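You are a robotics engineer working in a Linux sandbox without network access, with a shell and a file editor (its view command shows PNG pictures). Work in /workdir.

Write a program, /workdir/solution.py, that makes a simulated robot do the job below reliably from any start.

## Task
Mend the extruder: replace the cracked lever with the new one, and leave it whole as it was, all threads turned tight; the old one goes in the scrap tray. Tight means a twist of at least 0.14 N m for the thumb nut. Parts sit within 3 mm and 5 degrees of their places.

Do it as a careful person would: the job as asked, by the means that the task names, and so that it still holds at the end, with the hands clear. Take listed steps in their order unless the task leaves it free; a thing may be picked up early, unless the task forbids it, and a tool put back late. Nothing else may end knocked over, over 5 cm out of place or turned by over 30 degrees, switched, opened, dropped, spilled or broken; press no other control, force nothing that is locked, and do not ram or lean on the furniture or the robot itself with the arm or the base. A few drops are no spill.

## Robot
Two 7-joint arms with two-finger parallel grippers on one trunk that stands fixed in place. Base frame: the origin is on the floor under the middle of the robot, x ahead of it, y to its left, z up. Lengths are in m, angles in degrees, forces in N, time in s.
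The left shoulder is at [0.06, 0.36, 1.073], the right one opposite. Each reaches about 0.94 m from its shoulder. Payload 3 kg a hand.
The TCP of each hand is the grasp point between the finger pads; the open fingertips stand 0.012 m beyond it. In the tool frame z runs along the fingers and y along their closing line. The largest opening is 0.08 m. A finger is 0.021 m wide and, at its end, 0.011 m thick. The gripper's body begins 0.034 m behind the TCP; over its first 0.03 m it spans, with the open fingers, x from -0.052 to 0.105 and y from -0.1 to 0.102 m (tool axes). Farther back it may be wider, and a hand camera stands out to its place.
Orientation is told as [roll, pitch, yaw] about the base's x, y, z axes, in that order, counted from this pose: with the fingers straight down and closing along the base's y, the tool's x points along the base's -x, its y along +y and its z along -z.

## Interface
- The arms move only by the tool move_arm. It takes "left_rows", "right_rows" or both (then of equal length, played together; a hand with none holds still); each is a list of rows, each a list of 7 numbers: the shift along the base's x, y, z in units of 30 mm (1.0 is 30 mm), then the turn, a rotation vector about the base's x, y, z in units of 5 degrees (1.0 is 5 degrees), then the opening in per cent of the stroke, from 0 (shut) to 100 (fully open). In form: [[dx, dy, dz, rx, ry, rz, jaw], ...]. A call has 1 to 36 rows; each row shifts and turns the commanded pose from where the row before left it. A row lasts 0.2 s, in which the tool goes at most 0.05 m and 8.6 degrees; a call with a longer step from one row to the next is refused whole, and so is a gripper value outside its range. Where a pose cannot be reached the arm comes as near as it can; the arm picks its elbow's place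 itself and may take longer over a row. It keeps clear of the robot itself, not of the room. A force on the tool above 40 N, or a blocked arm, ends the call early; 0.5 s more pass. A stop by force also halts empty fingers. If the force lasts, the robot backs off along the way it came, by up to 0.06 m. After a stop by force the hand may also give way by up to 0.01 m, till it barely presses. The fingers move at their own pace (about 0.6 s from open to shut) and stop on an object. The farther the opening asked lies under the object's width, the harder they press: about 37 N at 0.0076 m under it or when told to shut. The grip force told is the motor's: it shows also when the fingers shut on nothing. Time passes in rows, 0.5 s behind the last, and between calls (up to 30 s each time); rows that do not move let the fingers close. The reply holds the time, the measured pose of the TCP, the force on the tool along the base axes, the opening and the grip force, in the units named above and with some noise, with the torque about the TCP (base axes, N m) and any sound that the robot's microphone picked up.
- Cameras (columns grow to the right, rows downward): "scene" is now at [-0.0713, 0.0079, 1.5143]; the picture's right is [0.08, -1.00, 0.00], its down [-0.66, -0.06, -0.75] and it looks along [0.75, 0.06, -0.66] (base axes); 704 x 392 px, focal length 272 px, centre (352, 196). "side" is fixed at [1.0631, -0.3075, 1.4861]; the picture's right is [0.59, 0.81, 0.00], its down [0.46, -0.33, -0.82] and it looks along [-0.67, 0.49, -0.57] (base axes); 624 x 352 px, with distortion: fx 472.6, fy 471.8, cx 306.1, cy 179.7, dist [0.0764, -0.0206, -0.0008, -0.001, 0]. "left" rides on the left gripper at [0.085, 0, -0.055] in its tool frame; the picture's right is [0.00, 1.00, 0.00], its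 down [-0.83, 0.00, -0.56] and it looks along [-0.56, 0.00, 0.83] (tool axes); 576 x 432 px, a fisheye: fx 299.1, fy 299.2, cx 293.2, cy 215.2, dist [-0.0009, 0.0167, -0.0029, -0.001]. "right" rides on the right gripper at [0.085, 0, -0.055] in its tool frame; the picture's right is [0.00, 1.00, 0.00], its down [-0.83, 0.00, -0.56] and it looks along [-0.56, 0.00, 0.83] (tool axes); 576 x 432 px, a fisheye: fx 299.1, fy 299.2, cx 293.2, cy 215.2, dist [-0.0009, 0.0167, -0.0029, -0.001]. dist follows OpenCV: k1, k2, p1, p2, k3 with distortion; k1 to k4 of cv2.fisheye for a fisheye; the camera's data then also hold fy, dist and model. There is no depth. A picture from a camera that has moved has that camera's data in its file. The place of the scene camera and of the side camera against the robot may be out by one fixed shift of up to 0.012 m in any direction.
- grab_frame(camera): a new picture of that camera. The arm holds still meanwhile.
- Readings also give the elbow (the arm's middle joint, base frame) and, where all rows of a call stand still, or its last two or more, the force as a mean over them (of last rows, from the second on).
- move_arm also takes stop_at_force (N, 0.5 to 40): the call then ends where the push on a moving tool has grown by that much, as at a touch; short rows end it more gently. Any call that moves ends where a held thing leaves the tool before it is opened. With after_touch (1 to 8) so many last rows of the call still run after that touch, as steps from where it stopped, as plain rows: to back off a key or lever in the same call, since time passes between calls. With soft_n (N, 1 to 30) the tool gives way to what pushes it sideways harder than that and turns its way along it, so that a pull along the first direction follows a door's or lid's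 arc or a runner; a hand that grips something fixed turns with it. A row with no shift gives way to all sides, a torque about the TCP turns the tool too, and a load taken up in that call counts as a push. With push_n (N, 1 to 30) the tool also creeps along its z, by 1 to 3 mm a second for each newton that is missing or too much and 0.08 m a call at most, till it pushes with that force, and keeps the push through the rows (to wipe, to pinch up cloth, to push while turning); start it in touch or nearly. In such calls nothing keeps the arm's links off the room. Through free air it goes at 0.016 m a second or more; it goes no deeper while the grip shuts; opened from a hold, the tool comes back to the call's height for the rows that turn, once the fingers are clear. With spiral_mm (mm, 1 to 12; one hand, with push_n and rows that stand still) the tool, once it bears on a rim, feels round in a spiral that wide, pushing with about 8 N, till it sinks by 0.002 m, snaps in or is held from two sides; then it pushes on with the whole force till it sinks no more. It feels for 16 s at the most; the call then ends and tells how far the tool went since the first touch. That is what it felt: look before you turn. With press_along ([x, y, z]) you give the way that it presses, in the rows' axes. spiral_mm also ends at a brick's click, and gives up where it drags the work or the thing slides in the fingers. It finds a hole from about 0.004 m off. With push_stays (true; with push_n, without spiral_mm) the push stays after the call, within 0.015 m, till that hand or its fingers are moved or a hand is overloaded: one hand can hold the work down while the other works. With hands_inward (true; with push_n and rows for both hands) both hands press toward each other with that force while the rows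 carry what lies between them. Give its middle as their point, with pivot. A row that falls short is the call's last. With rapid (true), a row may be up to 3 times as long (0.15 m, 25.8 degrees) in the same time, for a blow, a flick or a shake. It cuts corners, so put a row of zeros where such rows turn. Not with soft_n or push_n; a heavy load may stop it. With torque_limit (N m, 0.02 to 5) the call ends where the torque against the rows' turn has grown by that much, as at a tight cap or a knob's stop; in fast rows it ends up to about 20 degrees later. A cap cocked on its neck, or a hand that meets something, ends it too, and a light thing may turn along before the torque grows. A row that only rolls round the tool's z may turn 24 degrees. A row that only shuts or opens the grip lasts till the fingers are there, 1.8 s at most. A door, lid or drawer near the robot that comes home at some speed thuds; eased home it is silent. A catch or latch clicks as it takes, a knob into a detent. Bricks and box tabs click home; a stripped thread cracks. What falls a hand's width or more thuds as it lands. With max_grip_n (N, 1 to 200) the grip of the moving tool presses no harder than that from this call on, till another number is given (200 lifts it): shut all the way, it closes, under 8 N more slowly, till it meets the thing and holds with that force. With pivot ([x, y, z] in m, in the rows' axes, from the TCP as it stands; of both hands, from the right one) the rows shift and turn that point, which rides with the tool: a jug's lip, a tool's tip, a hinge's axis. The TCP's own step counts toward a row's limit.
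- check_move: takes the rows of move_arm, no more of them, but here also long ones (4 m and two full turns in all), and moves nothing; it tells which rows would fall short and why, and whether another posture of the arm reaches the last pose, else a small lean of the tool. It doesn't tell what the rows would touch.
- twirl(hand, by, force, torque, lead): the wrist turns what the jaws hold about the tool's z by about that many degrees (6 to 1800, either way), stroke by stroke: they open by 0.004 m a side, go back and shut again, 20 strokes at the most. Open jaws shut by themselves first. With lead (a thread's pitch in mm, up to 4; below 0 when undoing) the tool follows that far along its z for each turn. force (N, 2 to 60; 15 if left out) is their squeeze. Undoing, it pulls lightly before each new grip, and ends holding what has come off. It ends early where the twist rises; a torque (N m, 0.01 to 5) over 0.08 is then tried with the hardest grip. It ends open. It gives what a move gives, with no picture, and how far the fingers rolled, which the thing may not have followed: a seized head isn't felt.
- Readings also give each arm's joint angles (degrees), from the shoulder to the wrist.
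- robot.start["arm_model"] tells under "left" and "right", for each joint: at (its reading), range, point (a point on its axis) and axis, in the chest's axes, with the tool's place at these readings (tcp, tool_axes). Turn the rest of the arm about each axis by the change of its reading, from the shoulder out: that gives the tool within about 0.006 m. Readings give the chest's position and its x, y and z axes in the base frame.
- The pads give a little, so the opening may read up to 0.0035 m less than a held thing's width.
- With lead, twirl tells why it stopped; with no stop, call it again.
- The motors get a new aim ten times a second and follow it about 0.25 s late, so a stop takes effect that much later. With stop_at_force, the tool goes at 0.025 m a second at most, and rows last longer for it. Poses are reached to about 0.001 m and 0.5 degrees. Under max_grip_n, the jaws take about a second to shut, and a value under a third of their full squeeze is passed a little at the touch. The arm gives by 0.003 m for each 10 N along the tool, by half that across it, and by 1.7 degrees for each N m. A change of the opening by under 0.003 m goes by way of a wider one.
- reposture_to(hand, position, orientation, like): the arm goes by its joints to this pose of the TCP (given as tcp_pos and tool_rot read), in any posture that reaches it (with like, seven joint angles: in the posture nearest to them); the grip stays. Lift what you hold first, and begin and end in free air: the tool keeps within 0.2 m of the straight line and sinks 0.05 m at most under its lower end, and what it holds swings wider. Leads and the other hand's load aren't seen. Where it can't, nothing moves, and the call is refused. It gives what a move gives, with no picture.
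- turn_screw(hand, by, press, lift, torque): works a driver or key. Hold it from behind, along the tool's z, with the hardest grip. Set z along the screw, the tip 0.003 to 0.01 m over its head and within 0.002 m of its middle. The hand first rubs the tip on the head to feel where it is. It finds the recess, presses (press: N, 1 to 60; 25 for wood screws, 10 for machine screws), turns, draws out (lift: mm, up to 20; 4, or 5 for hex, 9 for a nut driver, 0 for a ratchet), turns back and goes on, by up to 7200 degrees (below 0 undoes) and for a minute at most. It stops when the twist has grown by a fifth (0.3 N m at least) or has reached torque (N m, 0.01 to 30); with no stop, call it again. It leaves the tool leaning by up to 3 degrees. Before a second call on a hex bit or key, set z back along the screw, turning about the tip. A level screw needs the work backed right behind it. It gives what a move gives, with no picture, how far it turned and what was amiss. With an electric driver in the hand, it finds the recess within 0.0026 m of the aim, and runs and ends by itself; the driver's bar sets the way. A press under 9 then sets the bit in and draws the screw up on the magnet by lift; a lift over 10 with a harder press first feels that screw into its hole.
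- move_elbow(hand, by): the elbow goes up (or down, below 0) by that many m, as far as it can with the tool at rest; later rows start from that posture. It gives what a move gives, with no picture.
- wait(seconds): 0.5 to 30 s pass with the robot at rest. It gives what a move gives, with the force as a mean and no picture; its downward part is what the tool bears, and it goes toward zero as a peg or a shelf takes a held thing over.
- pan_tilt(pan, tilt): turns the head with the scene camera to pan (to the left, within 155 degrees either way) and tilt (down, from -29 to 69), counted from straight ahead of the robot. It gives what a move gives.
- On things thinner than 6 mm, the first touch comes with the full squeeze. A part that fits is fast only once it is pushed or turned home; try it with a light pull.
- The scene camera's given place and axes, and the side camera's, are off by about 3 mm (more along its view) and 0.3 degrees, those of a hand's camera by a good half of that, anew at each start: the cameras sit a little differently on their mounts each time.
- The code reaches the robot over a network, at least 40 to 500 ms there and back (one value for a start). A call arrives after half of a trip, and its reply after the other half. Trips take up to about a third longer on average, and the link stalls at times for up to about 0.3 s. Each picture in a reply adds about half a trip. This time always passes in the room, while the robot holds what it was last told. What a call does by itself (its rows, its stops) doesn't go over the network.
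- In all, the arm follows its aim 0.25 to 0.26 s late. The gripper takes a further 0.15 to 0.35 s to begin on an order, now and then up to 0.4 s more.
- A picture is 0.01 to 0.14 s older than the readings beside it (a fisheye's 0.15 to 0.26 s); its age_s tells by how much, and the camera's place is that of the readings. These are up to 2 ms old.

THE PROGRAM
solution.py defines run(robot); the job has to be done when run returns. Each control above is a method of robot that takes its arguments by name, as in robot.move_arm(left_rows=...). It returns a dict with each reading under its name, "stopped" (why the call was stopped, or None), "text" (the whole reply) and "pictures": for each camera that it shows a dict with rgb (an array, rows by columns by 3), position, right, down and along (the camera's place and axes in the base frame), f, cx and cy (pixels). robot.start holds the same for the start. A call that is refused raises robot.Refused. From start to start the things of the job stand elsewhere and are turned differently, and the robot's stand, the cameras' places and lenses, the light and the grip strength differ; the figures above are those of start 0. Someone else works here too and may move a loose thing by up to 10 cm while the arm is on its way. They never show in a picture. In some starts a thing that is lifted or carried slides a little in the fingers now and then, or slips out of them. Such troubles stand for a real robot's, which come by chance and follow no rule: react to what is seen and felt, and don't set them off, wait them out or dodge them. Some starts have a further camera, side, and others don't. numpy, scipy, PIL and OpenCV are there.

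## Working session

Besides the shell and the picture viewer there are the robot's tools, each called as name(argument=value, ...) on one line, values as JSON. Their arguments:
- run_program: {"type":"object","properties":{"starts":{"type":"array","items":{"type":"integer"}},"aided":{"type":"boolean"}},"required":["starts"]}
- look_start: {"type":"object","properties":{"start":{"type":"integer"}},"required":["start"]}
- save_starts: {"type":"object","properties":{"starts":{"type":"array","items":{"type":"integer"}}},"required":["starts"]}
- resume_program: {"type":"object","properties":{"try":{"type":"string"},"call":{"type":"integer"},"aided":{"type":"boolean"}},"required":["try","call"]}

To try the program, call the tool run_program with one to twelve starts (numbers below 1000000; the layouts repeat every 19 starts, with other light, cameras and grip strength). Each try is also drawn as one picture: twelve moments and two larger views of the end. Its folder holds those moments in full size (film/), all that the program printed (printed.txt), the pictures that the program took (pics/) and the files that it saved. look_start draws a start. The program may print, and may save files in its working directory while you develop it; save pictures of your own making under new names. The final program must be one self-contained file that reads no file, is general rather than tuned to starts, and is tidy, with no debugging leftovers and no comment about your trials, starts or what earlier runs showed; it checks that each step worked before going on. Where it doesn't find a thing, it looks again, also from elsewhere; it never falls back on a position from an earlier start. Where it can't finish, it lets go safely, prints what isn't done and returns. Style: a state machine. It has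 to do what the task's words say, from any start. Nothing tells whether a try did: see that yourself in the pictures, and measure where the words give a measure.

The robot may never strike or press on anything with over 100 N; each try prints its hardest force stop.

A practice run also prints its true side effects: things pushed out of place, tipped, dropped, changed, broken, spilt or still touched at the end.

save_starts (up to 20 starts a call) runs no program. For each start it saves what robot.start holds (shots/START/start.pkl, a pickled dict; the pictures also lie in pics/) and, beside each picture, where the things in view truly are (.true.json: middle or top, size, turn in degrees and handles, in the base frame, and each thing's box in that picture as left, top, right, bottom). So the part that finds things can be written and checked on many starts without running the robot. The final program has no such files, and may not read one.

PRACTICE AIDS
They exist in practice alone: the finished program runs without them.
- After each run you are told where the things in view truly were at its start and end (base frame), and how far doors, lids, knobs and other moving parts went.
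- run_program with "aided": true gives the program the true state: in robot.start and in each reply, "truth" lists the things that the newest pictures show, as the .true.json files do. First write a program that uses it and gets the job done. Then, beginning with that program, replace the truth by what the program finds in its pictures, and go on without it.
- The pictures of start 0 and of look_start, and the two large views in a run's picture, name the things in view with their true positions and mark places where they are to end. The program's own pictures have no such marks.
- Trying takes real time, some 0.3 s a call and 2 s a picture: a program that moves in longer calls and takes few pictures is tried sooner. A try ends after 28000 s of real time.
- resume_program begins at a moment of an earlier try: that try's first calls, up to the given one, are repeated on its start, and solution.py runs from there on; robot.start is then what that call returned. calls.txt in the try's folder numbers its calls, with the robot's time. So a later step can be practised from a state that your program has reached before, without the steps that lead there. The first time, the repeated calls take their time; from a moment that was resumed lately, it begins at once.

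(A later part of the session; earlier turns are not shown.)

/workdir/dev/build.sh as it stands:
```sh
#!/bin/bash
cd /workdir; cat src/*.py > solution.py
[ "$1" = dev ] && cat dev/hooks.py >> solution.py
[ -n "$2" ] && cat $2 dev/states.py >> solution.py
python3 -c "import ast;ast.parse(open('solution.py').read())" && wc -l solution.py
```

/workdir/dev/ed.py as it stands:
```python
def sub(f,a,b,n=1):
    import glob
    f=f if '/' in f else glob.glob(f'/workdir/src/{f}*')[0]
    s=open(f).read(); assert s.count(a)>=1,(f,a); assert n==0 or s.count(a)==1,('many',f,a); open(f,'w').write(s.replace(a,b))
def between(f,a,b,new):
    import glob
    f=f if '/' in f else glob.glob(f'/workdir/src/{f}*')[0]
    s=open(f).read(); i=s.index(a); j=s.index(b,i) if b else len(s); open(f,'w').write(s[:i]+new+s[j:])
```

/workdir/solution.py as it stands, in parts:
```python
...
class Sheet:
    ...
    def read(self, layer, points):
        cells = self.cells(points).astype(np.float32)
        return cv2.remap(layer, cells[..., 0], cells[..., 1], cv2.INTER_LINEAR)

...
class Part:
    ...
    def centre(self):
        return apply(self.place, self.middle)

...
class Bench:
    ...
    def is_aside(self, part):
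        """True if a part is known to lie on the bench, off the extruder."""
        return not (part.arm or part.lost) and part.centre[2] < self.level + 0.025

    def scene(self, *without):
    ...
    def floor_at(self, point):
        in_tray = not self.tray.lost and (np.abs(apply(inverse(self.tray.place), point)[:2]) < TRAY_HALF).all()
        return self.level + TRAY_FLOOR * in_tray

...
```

```bash
cd /workdir && python3 - <<'EOF'
exec(open('dev/ed.py').read())
sub('50','''        """True if a part is known to lie on the bench, off the extruder."""
        return not (part.arm or part.lost) and part.centre[2] < self.level + 0.025
''','''        """True if a part is known to lie on the bench itself, not on or in something else."""
        if part.arm or part.lost:
            return False
        return part.centre[2] < self.level + 0.015 and self.floor_at(part.centre) == self.level
''')
EOF
diff -r src src_bak_ctx9b; dev/build.sh; awk 'length>120' solution.py | wc -l; cat src/60_worker.py
```

```text
diff -r src/50_bench.py src_bak_ctx9b/50_bench.py
119,122c119,120
<         """True if a part is known to lie on the bench itself, not on or in something else."""
<         if part.arm or part.lost:
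<             return False
<         return part.centre[2] < self.level + 0.015 and self.floor_at(part.centre) == self.level
---
>         """True if a part is known to lie on the bench, off the extruder."""
>         return not (part.arm or part.lost) and part.centre[2] < self.level + 0.025
2068 solution.py
0


# ---------------------------------------------------------------------------
# Looking, taking, putting and turning
# ---------------------------------------------------------------------------

GUARD, TOUCH = 6.0, 2.0

# The views for calibrating: the wrist's angle, the tool's lean and the cover's distance beyond the TCP.
CLOSE_VIEWS = ((-160, (0, 0, 0), 0.058), (-105, (20, 0, 0), 0.08), (-50, (0, 20, 0), 0.07),
               (5, (-20, 0, 0), 0.08), (55, (0, 0, 0), 0.058))

# A nut looks nearly the same either way up; it is taken for upside down only if that fits clearly better.
UPRIGHT_BONUS = 0.07

# How far off a held part may be, in mm and degrees in the tool's axes.
AS_GRIPPED, SLID = (3, 0.3, 0.5, 0.3, 0.5, 0.5), (4, 0.3, 4, 0.5, 6, 0.7)

NUT_GRIP, NUT_WIDTH, NUT_OPENING = 14 * MM, 19.5 * MM, 25.5 * MM
LONGEST_STROKE, RUNNING_SQUEEZE = 290, 18
SEATING_TWIST, WANTED_TWIST = 0.1, 0.24


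class Worker:
    """The two arms at the bench. One works at a time while the other stands aside."""

    def __init__(self, robot):
        self.arms = [Arm(robot, side) for side in ("left", "right")]
        self.arm = self.bench = None
        self.failures = collections.Counter()

    @property
    def load(self):
        return next((part for part in self.bench.parts if part.arm), None) if self.bench else None

    # -- Getting about --------------------------------------------------------

    def use(self, arm):
        if arm is not self.arm:
            self.rise()
            for other in self.arms:
                if other is not arm:
                    other.park()
            self.arm = arm
        if self.bench and not arm.calibrated:
            self.calibrate()

    def arm_costs(self, part):
        if self.load:
            return {self.arm: 0}
        return {arm: 0.7 * (arm is not self.arm) + 0.7 * (not arm.calibrated) + self.failures[arm, part]
                for arm in self.arms}

    def clear_height(self, tool):
        """The TCP's height at which a hand so turned passes over the extruder with its load."""
        hanging = apply(tool, corners_of(hand_shape(self.arm.opening)))
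        if self.load:
            hanging = np.vstack([hanging, apply(tool @ self.load.held, corners_of(self.load.shape))])
        return self.bench.level + TRAVEL_HEIGHT + max(0, tool[2, 3] - hanging[:, 2].min() - 0.02)

    def rise(self, height=0):
        if self.arm and self.bench:
            here = self.arm.tool
            missing = max(height, self.clear_height(here)) - here[2, 3]
            if missing > 4 * MM:
                self.arm.go(self.arm.within_reach(raised(here, missing)))

    def travel(self, target):
        """Goes up, across and down to a pose."""
        arm, height = self.arm, self.clear_height(target)
        if apart(arm.tool, target) > 0.012 or angle_between(arm.tool, target) > 12:
            self.rise(height)
            arm.raise_elbow()
            arm.go(arm.within_reach(raised(target, max(0, height - target[2, 3]))))
            if target[2, 3] >= height:
                return
        arm.go(target, step=0.015, stop_at_force=2 * GUARD)

    def carry(self, part, target):
        """Takes the tool with its load to a pose, no higher than it must go."""
        arm = self.arm
        for _ in range(3):
            if arm.is_overstretched():
                self.rise()
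            arm.raise_elbow()
            arm.follow(Planner(self.bench, part, {}).carrying_path(target))
            if arm.is_at(target):
                return
        raise Setback(f"the {arm.side} arm did not arrive")

    # -- Looking --------------------------------------------------------------

    def viewpoint(self, arm, point, offset, lean=(0, 0, 0), wrist=None):
        """The easiest tool pose that has a point at about this offset from the TCP, and its cost."""
        offsets = np.array(offset) - [(0, 0, 0), (0.06, 0, 0), (0.12, 0, 0)]
        tools = np.array([[flat(*point, yaw) @ FINGERS_DOWN @ pose(turn=lean) @ flat(*-offset)
                           for yaw in range(0, 360, 10)] for offset in offsets])
        costs = arm.strain(tools) + np.abs(arm.posture(tools)[0] - (arm.wrist if wrist is None else wrist)) / 90
        costs += [[0], [3], [6]]
        return costs.min(), tools.reshape(-1, 4, 4)[costs.argmin()]

    def view(self, point, offset, lean=(0, 0, 0), wrist=None):
        """A picture of a point by the working arm, or None if it can't get there."""
        cost, tool = self.viewpoint(self.arm, point, np.add(offset, (0, 0.07 * bool(self.load), 0)), lean, wrist)
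        if cost == np.inf:
            return None
        if not self.load:
            self.arm.opening = STROKE
        self.travel(tool)
        return self.arm.look()

    def view_by_any_arm(self, point, offset, wrist=None):
        costs = self.arm_costs(None)
        self.use(min(costs, key=lambda arm: 3 * costs[arm] + self.viewpoint(arm, point, offset)[0]))
        return self.view(point, offset, wrist=wrist)

    def calibrate(self):
        """Finds the working arm's camera mount, and the extruder's exact place, from views all round it."""
        arm, bench = self.arm, self.bench
        top = apply(bench.extruder, (0, 0, 0.07))
        views = CLOSE_VIEWS if arm.wrist < WRIST_MIDDLE else CLOSE_VIEWS[::-1]
        pictures = [self.view(top, (0.02, 0, distance), lean, wrist) for wrist, lean, distance in views]
        pictures = [picture for picture in pictures if picture]
        shape = FRAME + [piece.shifted(*part.seat) for part in bench.parts if part.seat for piece in part.shape]
        known = any(other.calibrated for other in self.arms)
        found = calibrate(arm, pictures, shape, bench.extruder, 0.3 if known else 6) if len(pictures) > 2 else NO_FIT
        if found.quality < SURE:
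            raise Setback(f"the {arm.side} camera does not show the extruder clearly")
        arm.calibrated = True
        bench.put_extruder(found.place)

    def survey(self):
        """Looks at the bench from three sides for the loose things and for bare wood."""
        bench = self.bench
        pictures = self.views_round(bench.extruder[:3, 3], (-0.02, 0, 0.23), 3)
        for part in bench.parts:
            if part.lost:
                guesses = [place for picture in pictures for place in bench.candidates(part, picture)[:2]]
                self.recognise(part, pictures, guesses)
        for picture in pictures:
            bench.note_colours(picture)

    def recognise(self, part, pictures, guesses, spread=LYING, least=SURE):
        """Takes the best of the guesses as the part's place if the pictures bear it out."""
        def fitted(guess):
            ways_up = [guess, guess @ NUT_TURNED_OVER] if part in self.bench.nuts else [guess]
            return max((fit(pictures, part.shape, place, self.bench.scene(part), spread) for place in ways_up),
                       key=lambda entry: entry.quality + UPRIGHT_BONUS * entry.place[2, 2])

        fits = best_first(map(fitted, guesses), least)
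        if fits:
            part.lies_at(fits[0].place, self.bench.seat_at(part, fits[0].place))
        return bool(fits)

    def sight(self, part, picture):
        """Looks for a part where it was, then in all of a close picture. It is lost if it isn't there."""
        if not self.recognise(part, [picture], [part.place]):
            part.lose()
            near = [place for place in self.bench.candidates(part, picture) if apart(place, picture.camera) < 0.17]
            self.recognise(part, [picture], near[:3])
        return not part.lost

    def views_round(self, point, offset, count):
        """Pictures of a point from several sides."""
        wrists = WRIST_MIDDLE + np.linspace(-1, 1, count) * (20 + 30 * count)
        wrists = wrists if self.arm.wrist < WRIST_MIDDLE else wrists[::-1]
        return list(filter(None, [self.view_by_any_arm(point, offset, wrist) for wrist in wrists]))

    def hunt(self, part):
        """Looks for a lost part from place to place and checks each likely one from close by."""
        bench = self.bench
        for spot in bench.search_spots(part):
            pictures = self.views_round(spot, (0, 0, 0.2), 3)
            suspects = bench.suspects(part, pictures, spot) if pictures else []
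            for _ in range(2):
                if suspects:
                    point = apply(suspects[0], part.middle)
                    is_near = [np.linalg.norm(apply(place, part.middle) - point) < 0.02 for place in suspects]
                    near = list(itertools.compress(suspects, is_near))
                    suspects = list(itertools.compress(suspects, np.logical_not(is_near)))
                    close = self.views_round(point, (0.04, 0, 0.11), 2)
                    if close and self.examine(part, close, near):
                        return
        raise Setback(f"the {part.name} is nowhere to be seen")

    def examine(self, part, pictures, guesses):
        """Recognises a part as lying flat near one of the guesses, unless it clearly leans."""
        scene = self.bench.scene(part)
        leaning = best_first((fit(pictures, part.shape, guess, scene, ASKEW) for guess in guesses), SURE)[:2]
        level = [self.bench.settled(part, place) for place in guesses + [entry.place for entry in leaning]]
        least = max([SURE] + [entry.quality - 0.08 for entry in leaning])
        return (self.recognise(part, pictures, level, LYING, min(least, PLAIN + 0.1))
                or self.recognise(part, pictures, [entry.place for entry in leaning], ASKEW))

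    def check_hold(self, part):
        """Feels and looks how a part sits in the fingers. Gives the picture, unless it doesn't show that."""
        arm = self.arm
        picture = arm.look()
        if not arm.holds(part.width):
            raise Setback(f"the {part.name} has slipped out")

        def fitted(guess, spread):
            return fit([picture], part.shape, guess, self.bench.scene(part), spread, arm.tool, (10, 6, 3, 2, 2))

        best = fitted(part.place, AS_GRIPPED)
        if best.quality < PLAIN:
            guesses = [arm.tool @ pose((0, 0, sunk), (0, pitch, 0)) @ part.held
                       for sunk in (0, 6 * MM) for pitch in (0, 14, -14, 28, -28, 45, -45)]
            slid = best_first((fitted(fitted(guess, SLID).place, SLID) for guess in guesses), best.quality + 0.15)
            best = slid[0] if slid else best
        if best.quality > 0.4:
            part.held = inverse(arm.tool) @ best.place
        return picture if best.quality > 0.3 else None

    # -- Taking and putting ---------------------------------------------------

    def take(self, part, move):
        """Looks at a part from just above and lifts it, unless it no longer lies as planned."""
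        self.use(move.arm)
        arm, grip, planned = self.arm, move.grip, part.place
        arm.opening = grip.opening
        self.travel(raised(planned @ grip.tool, HOVER))
        if not self.sight(part, arm.look()):
            raise Setback(f"the {part.name} is not where it was")
        target = part.place @ grip.tool
        if apart(target, planned @ grip.tool) > 6 * MM or angle_between(planned, part.place) > 10 \
                or arm.strain(target) == np.inf:
            return
        if apart(target, arm.tool) > 1.5 * MM or angle_between(target, arm.tool) > 2:
            arm.go(raised(target, HOVER))
        seat = part.seat
        part.lose()  # If the next moves fail they may have shifted it.
        part.mishaps[grip.handle] += 1
        arm.go(target, step=0.005, stop_at_force=GUARD)
        arm.align((0, 0, 0), target[:3, 3], 0.6 * MM)
        ahead, _, below = apply(inverse(arm.tool), target[:3, 3])
        arm.set_fingers(0)
        if not arm.holds(grip.width):
            arm.set_fingers(grip.opening)
            raise Setback(f"the fingers missed the {part.name}")
        part.mishaps.clear()
        part.goes_into(arm, flat(ahead, 0, below) @ grip.held, grip.width)
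        if arm.shift(0.02 * UP, step=0.003 if seat else 0.005, stop_at_force=2 * GUARD):
            if arm.holds(part.width):
                arm.shift((target[2, 3] - arm.tool[2, 3]) * UP, step=0.002, stop_at_force=GUARD)
                self.let_go(part, part.place, self.bench.seat_at(part, part.place))
            raise Setback(f"the {part.name} did not come up")

    def let_go(self, part, place, seat=None):
        """Opens the fingers and rises to where the camera shows the part well."""
        self.arm.set_fingers(part.width + RELEASE)
        part.lies_at(place, seat)
        self.arm.shift(HOVER * UP, step=0.008)

    def hover(self, part, place, height):
        """Carries a part to above a place and looks at it there. Gives no picture if it has slid by much."""
        planned = part.held
        self.carry(part, raised(place, height) @ inverse(planned))
        picture = self.check_hold(part)
        if not picture:
            raise Setback(f"the {part.name} is not seen in the fingers")
        slid = np.linalg.norm((inverse(planned) - inverse(part.held))[:3, 3])
        return picture if slid < 2.5 * MM and angle_between(planned, part.held) < 4 else None

    def height_over(self, part, place):
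        return (apply(part.place, part.key) - apply(place, part.key))[2]

    def sink(self, part, place, depth=1.2 * MM):
        """Lowers a part till it is that near its place or gets no further. True if it is all but there."""
        before, height, touched = np.inf, self.height_over(part, place), True
        while touched and depth < height < before - 0.7 * MM:
            touched = self.arm.shift(-(height + 2 * MM) * UP, step=1.2 * MM, stop_at_force=TOUCH)
            before, height = height, self.height_over(part, place)
        if not self.arm.holds(part.width):
            raise Setback(f"the {part.name} has slipped out")
        return height < depth + 2.3 * MM

    def put(self, part, place):
        """Sets a hovering part down and sees that it lies there."""
        arm = self.arm
        arm.play(arm.path_to(raised(place, 5 * MM) @ inverse(part.held), 0.004), stop_at_force=TOUCH)
        if not self.sink(part, place):
            self.check_hold(part)
            if not self.sink(part, place) and self.height_over(part, place) > 7 * MM:
                self.bench.rule_out(part.centre)
                raise Setback(f"the {part.name} does not come to rest there")
        floor = flat(*part.centre[:2], self.bench.floor_at(part.centre), yaw_of(place))
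        self.let_go(part, floor @ lying(part.shape, part.roll_at(place)))
        self.sight(part, arm.look())

    def lay_down(self, part):
        """Lowers the load till something touches and lets go, however it then lies."""
        self.arm.shift((self.bench.level - self.arm.tool[2, 3]) * UP, step=2 * MM, stop_at_force=TOUCH)
        self.let_go(part, part.place)
        part.lose()

    def centre_over(self, part, place):
        """Brings a part to just over its pins."""
        self.arm.go(raised(place, part.entry + 3 * MM) @ inverse(part.held), step=0.004, stop_at_force=GUARD)
        self.arm.align(apply(part.held, part.key), apply(place, part.key), 0.6 * MM)

    def insert(self, part, seat):
        """Feels a hovering part onto its pins, lets go and sees that it sits."""
        arm, place = self.arm, self.bench.seat_place(seat)
        for _ in range(3):
            self.centre_over(part, place)
            if not self.sink(part, place):
                arm.feel_round()
                self.sink(part, place)
            self.check_hold(part)
            if self.height_over(part, place) < 3.5 * MM:
                self.let_go(part, place, seat)
                if not self.sits(part, [arm.look()]):
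                    part.lose()
                    raise Setback(f"the {part.name} is not in its seat")
                return
            arm.shift((part.entry + 4 * MM - self.height_over(part, place)) * UP, step=0.004)
        raise Setback(f"the {part.name} does not go onto its pins")

    def sits(self, part, pictures):
        """True if the pictures show a part in the seat where it should be."""
        found = fit(pictures, part.shape, part.place, self.bench.scene(part), (2, 2, 2, 2, 2, 3))
        return found.quality > SURE - 0.1 and self.bench.seat_at(part, found.place) == part.seat

    # -- Righting what has fallen badly ---------------------------------------

    def hand_over(self, part, take):
        """Passes a hovering part to the other hand."""
        giver, taker, grip = self.arm, take.arm, take.grip
        try:
            taker.opening = grip.opening
            taker.go(part.place @ grip.tool @ flat(0, 0, -HOVER))
            pictures = [giver.look(), taker.look()]
            found = fit(pictures, part.shape, part.place, [each.fingers for each in pictures], ASKEW)
            target = (found.place if found.quality > SURE else part.place) @ grip.tool
            taker.go(target @ flat(0, 0, -HOVER))
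            taker.go(target, step=0.005, stop_at_force=GUARD)
            taker.set_fingers(0)
            if not taker.holds(grip.width):
                raise Setback(f"the fingers missed the {part.name}")
            part.goes_into(taker, grip.held, grip.width)
            self.arm = taker
        finally:
            idle = giver if self.arm is taker else taker
            idle.set_fingers(min(idle.gap + 2 * RELEASE, STROKE))
            idle.shift(-2 * HOVER * idle.tool[:3, 2])
            idle.park()

    def drag(self, part, arm, tool, shift):
        """Draws a part along under the shut fingertips and sees where it has got to."""
        self.use(arm)
        arm.opening = 0
        self.travel(raised(tool, 0.008))
        arm.shift(-0.02 * UP, step=1.5 * MM, stop_at_force=TOUCH)
        arm.shift(shift, step=0.003, push_n=4)
        arm.shift(HOVER * UP)
        part.lies_at(flat(*shift) @ part.place)
        part.lose()

    # -- Turning nuts ---------------------------------------------------------

    def reach_for_nut(self, nut, way):
        """Brings the open fingers round a nut on its stud, square to its flats and wound up for a stroke."""
        seat = self.bench.seat_place(nut.seat)
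        tools = nut.place @ np.array([flat(0, 0, NUT_GRIP, yaw) for yaw in range(0, 360, 36)]) @ FINGERS_DOWN
        costs = self.arm_costs(nut)
        self.use(min(costs, key=lambda arm: costs[arm] + np.sort(arm.strain(raised(tools, 0.04)))[3]))
        arm = self.arm
        tool = tools[np.argmin(arm.strain(tools) + way * arm.sense * arm.posture(tools)[0] / 50)]
        tool[:2, 3] = seat[:2, 3]
        arm.opening = NUT_OPENING + 2 * MM
        self.travel(raised(tool, 0.018))
        arm.align((0, 0, 0), seat[:3, 3], 1 * MM)
        arm.go(tool, step=0.005, stop_at_force=GUARD)

    def regrip(self, nut, way, squeeze=200, stroke=LONGEST_STROKE):
        """Opens, winds back by whole flats till there is room for a stroke, and grips the nut again."""
        arm = self.arm
        if arm.opening < NUT_OPENING:
            arm.set_fingers(NUT_OPENING)
        flats = min(arm.room(-way) // 36, math.ceil((stroke - arm.room(way)) / 36))
        if flats > 0 and arm.roll(-way * 36 * flats):
            raise Setback(arm.reply["stopped"])
        risen = np.clip(nut.turned / 360 * LEAD, 0, THREAD_LENGTH)
        error = self.bench.seat_place(nut.seat)[:3, 3] + (NUT_GRIP + risen) * UP - arm.tool[:3, 3]
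        if np.linalg.norm(error) > 0.8 * MM:
            arm.shift(error)
        arm.set_fingers(0, squeeze)
        if not arm.holds(NUT_WIDTH):
            arm.set_fingers(NUT_OPENING)
            raise Setback("the fingers missed the thumb nut")

    def stroke(self, nut, way, **options):
        """Turns a nut as far as the wrist goes. True if something stopped it."""
        before = self.arm.wrist
        stopped = self.arm.roll(way * min(self.arm.room(way), LONGEST_STROKE), **options)
        nut.turned += way * abs(self.arm.wrist - before)
        return stopped

    def unscrew(self, nut):
        """Turns a nut under a light pull till it comes off its stud."""
        self.reach_for_nut(nut, 1)
        arm, seat = self.arm, self.bench.seat_place(nut.seat)
        for _ in range(10):
            self.regrip(nut, 1)
            grip_height = arm.tool[2, 3] - seat[2, 3] - min(nut.turned / 360 * LEAD, THREAD_LENGTH)
            arm.shift(1.5 * MM * UP)
            self.stroke(nut, 1, rest=3)
            if not arm.reply["stopped"] and arm.reading("mean force")[2] < -2:
                arm.shift(-0.9 * MM * UP)
            elif not arm.is_held_back():
                break
        else:
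            arm.set_fingers(NUT_OPENING)
            raise Setback("the thumb nut does not come off")
        nut.goes_into(arm, inverse(flat(0, 0, grip_height) @ FINGERS_DOWN), NUT_WIDTH)

    def start_thread(self, nut, seat):
        """Turns a hovering nut onto a stud till the thread holds against a pull."""
        arm, axis = self.arm, self.bench.seat_place(seat)[:3, 3]
        for _ in range(2):
            arm.roll(arm.room(1), STEEPEST_TURN, nut.place[:3, 3])
            place = flat(*axis, yaw_of(nut.place))
            self.centre_over(nut, place)
            self.sink(nut, place, THREAD_LENGTH + 1 * MM)
            arm.shift(-0.8 * MM * UP)
            nut.turned = THREAD_LENGTH / LEAD * 360
            self.stroke(nut, -1, step=STEEPEST_TURN, axis=nut.place[:3, 3], torque_limit=2 * SEATING_TWIST)
            if arm.is_held_back() and arm.holds(nut.width):
                arm.set_fingers(NUT_OPENING)
                nut.lies_at(flat(*axis, yaw_of(nut.place)), seat)
                return
            self.check_hold(nut)
        raise Setback("the thumb nut does not take its thread")

    def twist_home(self, nut):
        """Turns a nut on in small steps with the hardest grip. True once two steps in a row took enough twist."""
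        self.regrip(nut, -1, stroke=90)
        twists = [0]
        while len(twists) < 9:
            self.arm.roll(-7)
            twists.append(self.arm.reading("torque")[2])
            if np.mean(twists[-2:]) >= WANTED_TWIST and min(twists[-2:]) > SEATING_TWIST:
                return True
        return False

    def tighten(self, nut):
        """Runs a nut down with a light grip till it meets its seat, then twists it home."""
        arm = self.arm
        if apart(arm.tool, nut.place) > 2 * MM or arm.tool[2, 3] - nut.place[2, 3] > 0.02 or arm.tool[2, 2] > -0.9997:
            self.reach_for_nut(nut, -1)
            arm = self.arm
        for _ in range(10):
            self.regrip(nut, -1, RUNNING_SQUEEZE)
            if self.stroke(nut, -1, torque_limit=SEATING_TWIST) and self.twist_home(nut):
                nut.tight, nut.turned = True, 0
                break
        nut.rest = flat(*nut.rest[:3, 3], lean_and_yaw(arm.tool)[1])
        arm.set_fingers(NUT_OPENING)
        arm.shift(HOVER * UP, step=0.008)
        if not nut.tight:
            raise Setback("the thumb nut does not get tight")
```

```bash
cd /workdir && cat src/00_head.py src/40_arm.py
```

```text
"""Mends the extruder: the cracked lever goes in the scrap tray and the new one takes its place.

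The things are found by fitting their shapes to the hand cameras' pictures. A
state machine undoes the thumb nuts, lifts the cover, swaps the levers, refits
the cover and tightens the nuts. Each step is checked by sight or by feel; one
that did not work is taken up again from what is then seen.
"""



# ---------------------------------------------------------------------------
# Arms
# ---------------------------------------------------------------------------

STROKE = 0.08
ROW_SHIFT, ROW_TURN, MOST_ROWS = 0.03, 5.0, 36
STEEPEST_TURN, STEEPEST_ROLL = 8.2, 23.5
WRIST_MIDDLE, WRIST_SPAN = -57.0, 147.0
WRIST_BEHIND, WRIST_ASIDE, WRIST_REACH = 0.207, 0.088, 0.714
STRAIGHT_ELBOW, BENT_ELBOW = 27, 60


class Setback(Exception):
    """A step did not work out."""


def lean_and_yaw(tool):
    """Splits a tool's orientation into a lean from fingers down and the yaw that follows it."""
    axis = np.cross(-UP, tool[:3, 2])
    lean = unit(axis) * math.degrees(math.atan2(np.linalg.norm(axis), -tool[2, 2]))
    yaw = yaw_of(pose(turn=-lean) @ tool @ FINGERS_DOWN)
    return apply(flat(0, 0, 0, -yaw), lean), yaw


class Arm:
    """One arm with its gripper and its camera."""

    def __init__(self, robot, side):
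        self.robot, self.side, self.reply = robot, side, robot.start
        self.sense = 1 if side == "left" else -1
        model = robot.start["arm_model"][side]
        self.shoulder = np.dot(model["point"][1], robot.start["chest axes"]) + robot.start["chest position"]
        self.wrist_range = model["range"][6]
        self.opening = STROKE
        self.mount, self.calibrated, self.woods = np.eye(4), False, []

    def reading(self, name):
        return np.array(self.reply[f"{self.side}_{name}"], float)

    @property
    def tool(self):
        turn = Rotation.from_euler("xyz", self.reading("tool_rot"), degrees=True).as_rotvec(degrees=True)
        return pose(self.reading("tcp_pos"), turn) @ FINGERS_DOWN

    @property
    def gap(self):
        return float(self.reading("finger_gap"))

    @property
    def wrist(self):
        return float(self.reading("joint angles")[6])

    def posture(self, tools):
        """For tool poses: the last joint's angle with the elbow up, and how far the arm is stretched."""
        along, ahead = tools[..., :3, 2], -tools[..., :3, 0]
        flange = tools[..., :3, 3] - WRIST_BEHIND * along - self.shoulder
        forearm = unit(flange * (1, 1, 0)) - 0.3 * UP
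        radial = unit(forearm - (forearm * along).sum(-1, keepdims=True) * along)
        angle = np.degrees(np.arctan2((np.cross(ahead, radial) * along).sum(-1), (radial * ahead).sum(-1)))
        wrist = WRIST_MIDDLE + wrap(self.sense * angle - WRIST_MIDDLE)
        return wrist, np.linalg.norm(flange - WRIST_ASIDE * radial, axis=-1)

    def strain(self, tools):
        """How awkward tool poses are for this arm; infinite where it can't take them."""
        wrist, reach = self.posture(tools)
        wound = np.abs(wrist - WRIST_MIDDLE)
        cost = 0.5 * ramp(reach, 0.55, WRIST_REACH) + 2 * ramp(reach, 0.68, WRIST_REACH)
        cost = cost + 0.2 * wound / WRIST_SPAN + 2 * ramp(wound, WRIST_SPAN - 25, WRIST_SPAN)
        return np.where((reach < WRIST_REACH) & (wound < WRIST_SPAN) & (tools[..., 2, 2] < -0.35), cost, np.inf)

    def within_reach(self, tool):
        """The tool pose, drawn towards the shoulder if the arm is too short for it."""
        return self.drawn_in(tool, 1.1 * max(0, self.posture(tool)[1] - WRIST_REACH))

    def drawn_in(self, tool, distance):
        return flat(*distance * unit((self.shoulder - tool[:3, 3]) * (1, 1, 0))) @ tool

    def room(self, way):
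        """How far the wrist can turn anticlockwise (way 1) or clockwise (way -1), seen from above."""
        low, high = self.wrist_range
        return high - 16 - self.wrist if way * self.sense > 0 else self.wrist - low - 20

    def holds(self, width):
        return -2.8 * MM < self.gap - width < 1.8 * MM

    def is_wound_up(self):
        """True if the shoulder has turned nearly as far as it can."""
        return abs(self.reading("joint angles")[0]) > 120

    def is_overstretched(self):
        """True if the elbow has gone past straight, from where the arm can't draw back."""
        return self.reading("joint angles")[3] < STRAIGHT_ELBOW

    def is_at(self, target):
        return np.linalg.norm((self.tool - target)[:3, 3]) < 5 * MM and angle_between(self.tool, target) < 2

    def play(self, poses, **options):
        """Moves from the first pose through the others, as far as it can reach. True if something stopped the arm."""
        jaw = 100 * self.opening / STROKE
        for first in range(0, len(poses) - 1, MOST_ROWS):
            leg = poses[first:first + MOST_ROWS + 1]
            rows = [np.r_[(end - start)[:3, 3] / ROW_SHIFT, turn_between(start, end) / ROW_TURN, jaw].tolist()
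                    for start, end in zip(leg, leg[1:])]
            self.reply = self.robot.move_arm(**{f"{self.side}_rows": rows}, **options)
            if self.reply["stopped"] or not self.is_at(leg[-1]):
                break
        return bool(self.reply["stopped"])

    def path_to(self, target, step):
        """A straight path that turns the way for which the wrist has room."""
        start = self.tool
        (lean, yaw), (end_lean, end_yaw) = lean_and_yaw(start), lean_and_yaw(target)
        wrist, end_wrist = self.posture(start)[0], self.posture(target)[0]
        swing = wrap(end_yaw - yaw)
        if abs(wrap(end_wrist - wrist)) > 20:
            unwinding = self.sense * (end_wrist - self.wrist)
            swing = unwinding + wrap(swing - unwinding)
        shift = (target - start)[:3, 3]
        turn = abs(swing) + np.linalg.norm(end_lean - lean)
        count = max(1, math.ceil(np.linalg.norm(shift) / step), math.ceil(turn / STEEPEST_TURN))
        between = [flat(*start[:3, 3] + share * shift, yaw + share * swing)
                   @ pose(turn=lean + share * (end_lean - lean)) @ FINGERS_DOWN
                   for share in np.arange(1, count) / count]
        return [start, *map(self.within_reach, between), target]

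    def follow(self, poses, **options):
        """Moves by the steps from each pose to the next, through free air."""
        if self.play(poses, **options):
            raise Setback(self.reply["stopped"])

    def go(self, target, step=0.04, **options):
        """Goes to a pose through free air."""
        for _ in range(2):
            self.follow(self.path_to(target, step), **options)
            if self.is_at(target):
                return
        raise Setback(f"the {self.side} arm did not arrive")

    def shift(self, vector, step=0.01, rest=0, **options):
        """Shifts the tool and stands still for `rest` rows. True if something stopped it."""
        count = max(1, math.ceil(np.linalg.norm(vector) / step))
        shares = np.r_[np.linspace(0, 1, count + 1), np.ones(rest)]
        return self.play([flat(*share * np.asarray(vector)) @ self.tool for share in shares], **options)

    def roll(self, angle, step=STEEPEST_ROLL, axis=None, rest=0, **options):
        """Turns about the upright through the TCP or another point. True if something stopped it."""
        start = self.tool
        axis = start[:3, 3] if axis is None else axis
        shares = np.r_[np.linspace(0, 1, max(1, math.ceil(abs(angle) / step)) + 1), np.ones(rest)]
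        return self.play([about(axis, share * angle * UP) @ start for share in shares], **options)

    def align(self, point, over, within):
        """Brings a point that rides with the tool right over a point of the room."""
        for _ in range(2):
            error = (over - apply(self.tool, point)) * (1, 1, 0)
            if np.linalg.norm(error) < within:
                return
            self.shift(error, rest=1)

    def set_fingers(self, opening, squeeze=200):
        self.opening = opening
        self.shift(np.zeros(3), max_grip_n=squeeze)

    def is_held_back(self):
        """Rises a little. True if something holds the tool back."""
        return self.shift(0.008 * UP, step=1.5 * MM, stop_at_force=4)

    def feel_round(self):
        """Presses lightly and moves in a small spiral till what it holds sinks in."""
        self.play([self.tool] * 2, push_n=3, spiral_mm=3)

    def look(self):
        self.reply = self.robot.wait(seconds=0.5)
        return Picture(self.robot.grab_frame(camera=self.side)["pictures"][self.side], self)

    def raise_elbow(self):
        """Frees the arm's range again if the elbow has gone past straight or sunk to the side."""
        if self.is_overstretched():
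            bent = self.reading("joint angles") * (1, 0.7, 0, 0, 0, 1, 1) + (0, 0, 0, BENT_ELBOW, 0, 0, 0)
            nearer = raised(self.drawn_in(self.tool, 0.05), 0.03)
            self.reply = self.robot.reposture_to(hand=self.side, position=nearer[:3, 3].tolist(),
                                                 orientation=self.reading("tool_rot").tolist(), like=bent.tolist())
        if abs(wrap(self.wrist - self.posture(self.tool)[0])) > 16:
            self.reply = self.robot.move_elbow(hand=self.side, by=0.1)

    def park(self):
        self.raise_elbow()
        self.go(flat(*self.shoulder + (0.33, 0.04 * self.sense, 0.18)) @ FINGERS_DOWN)
```

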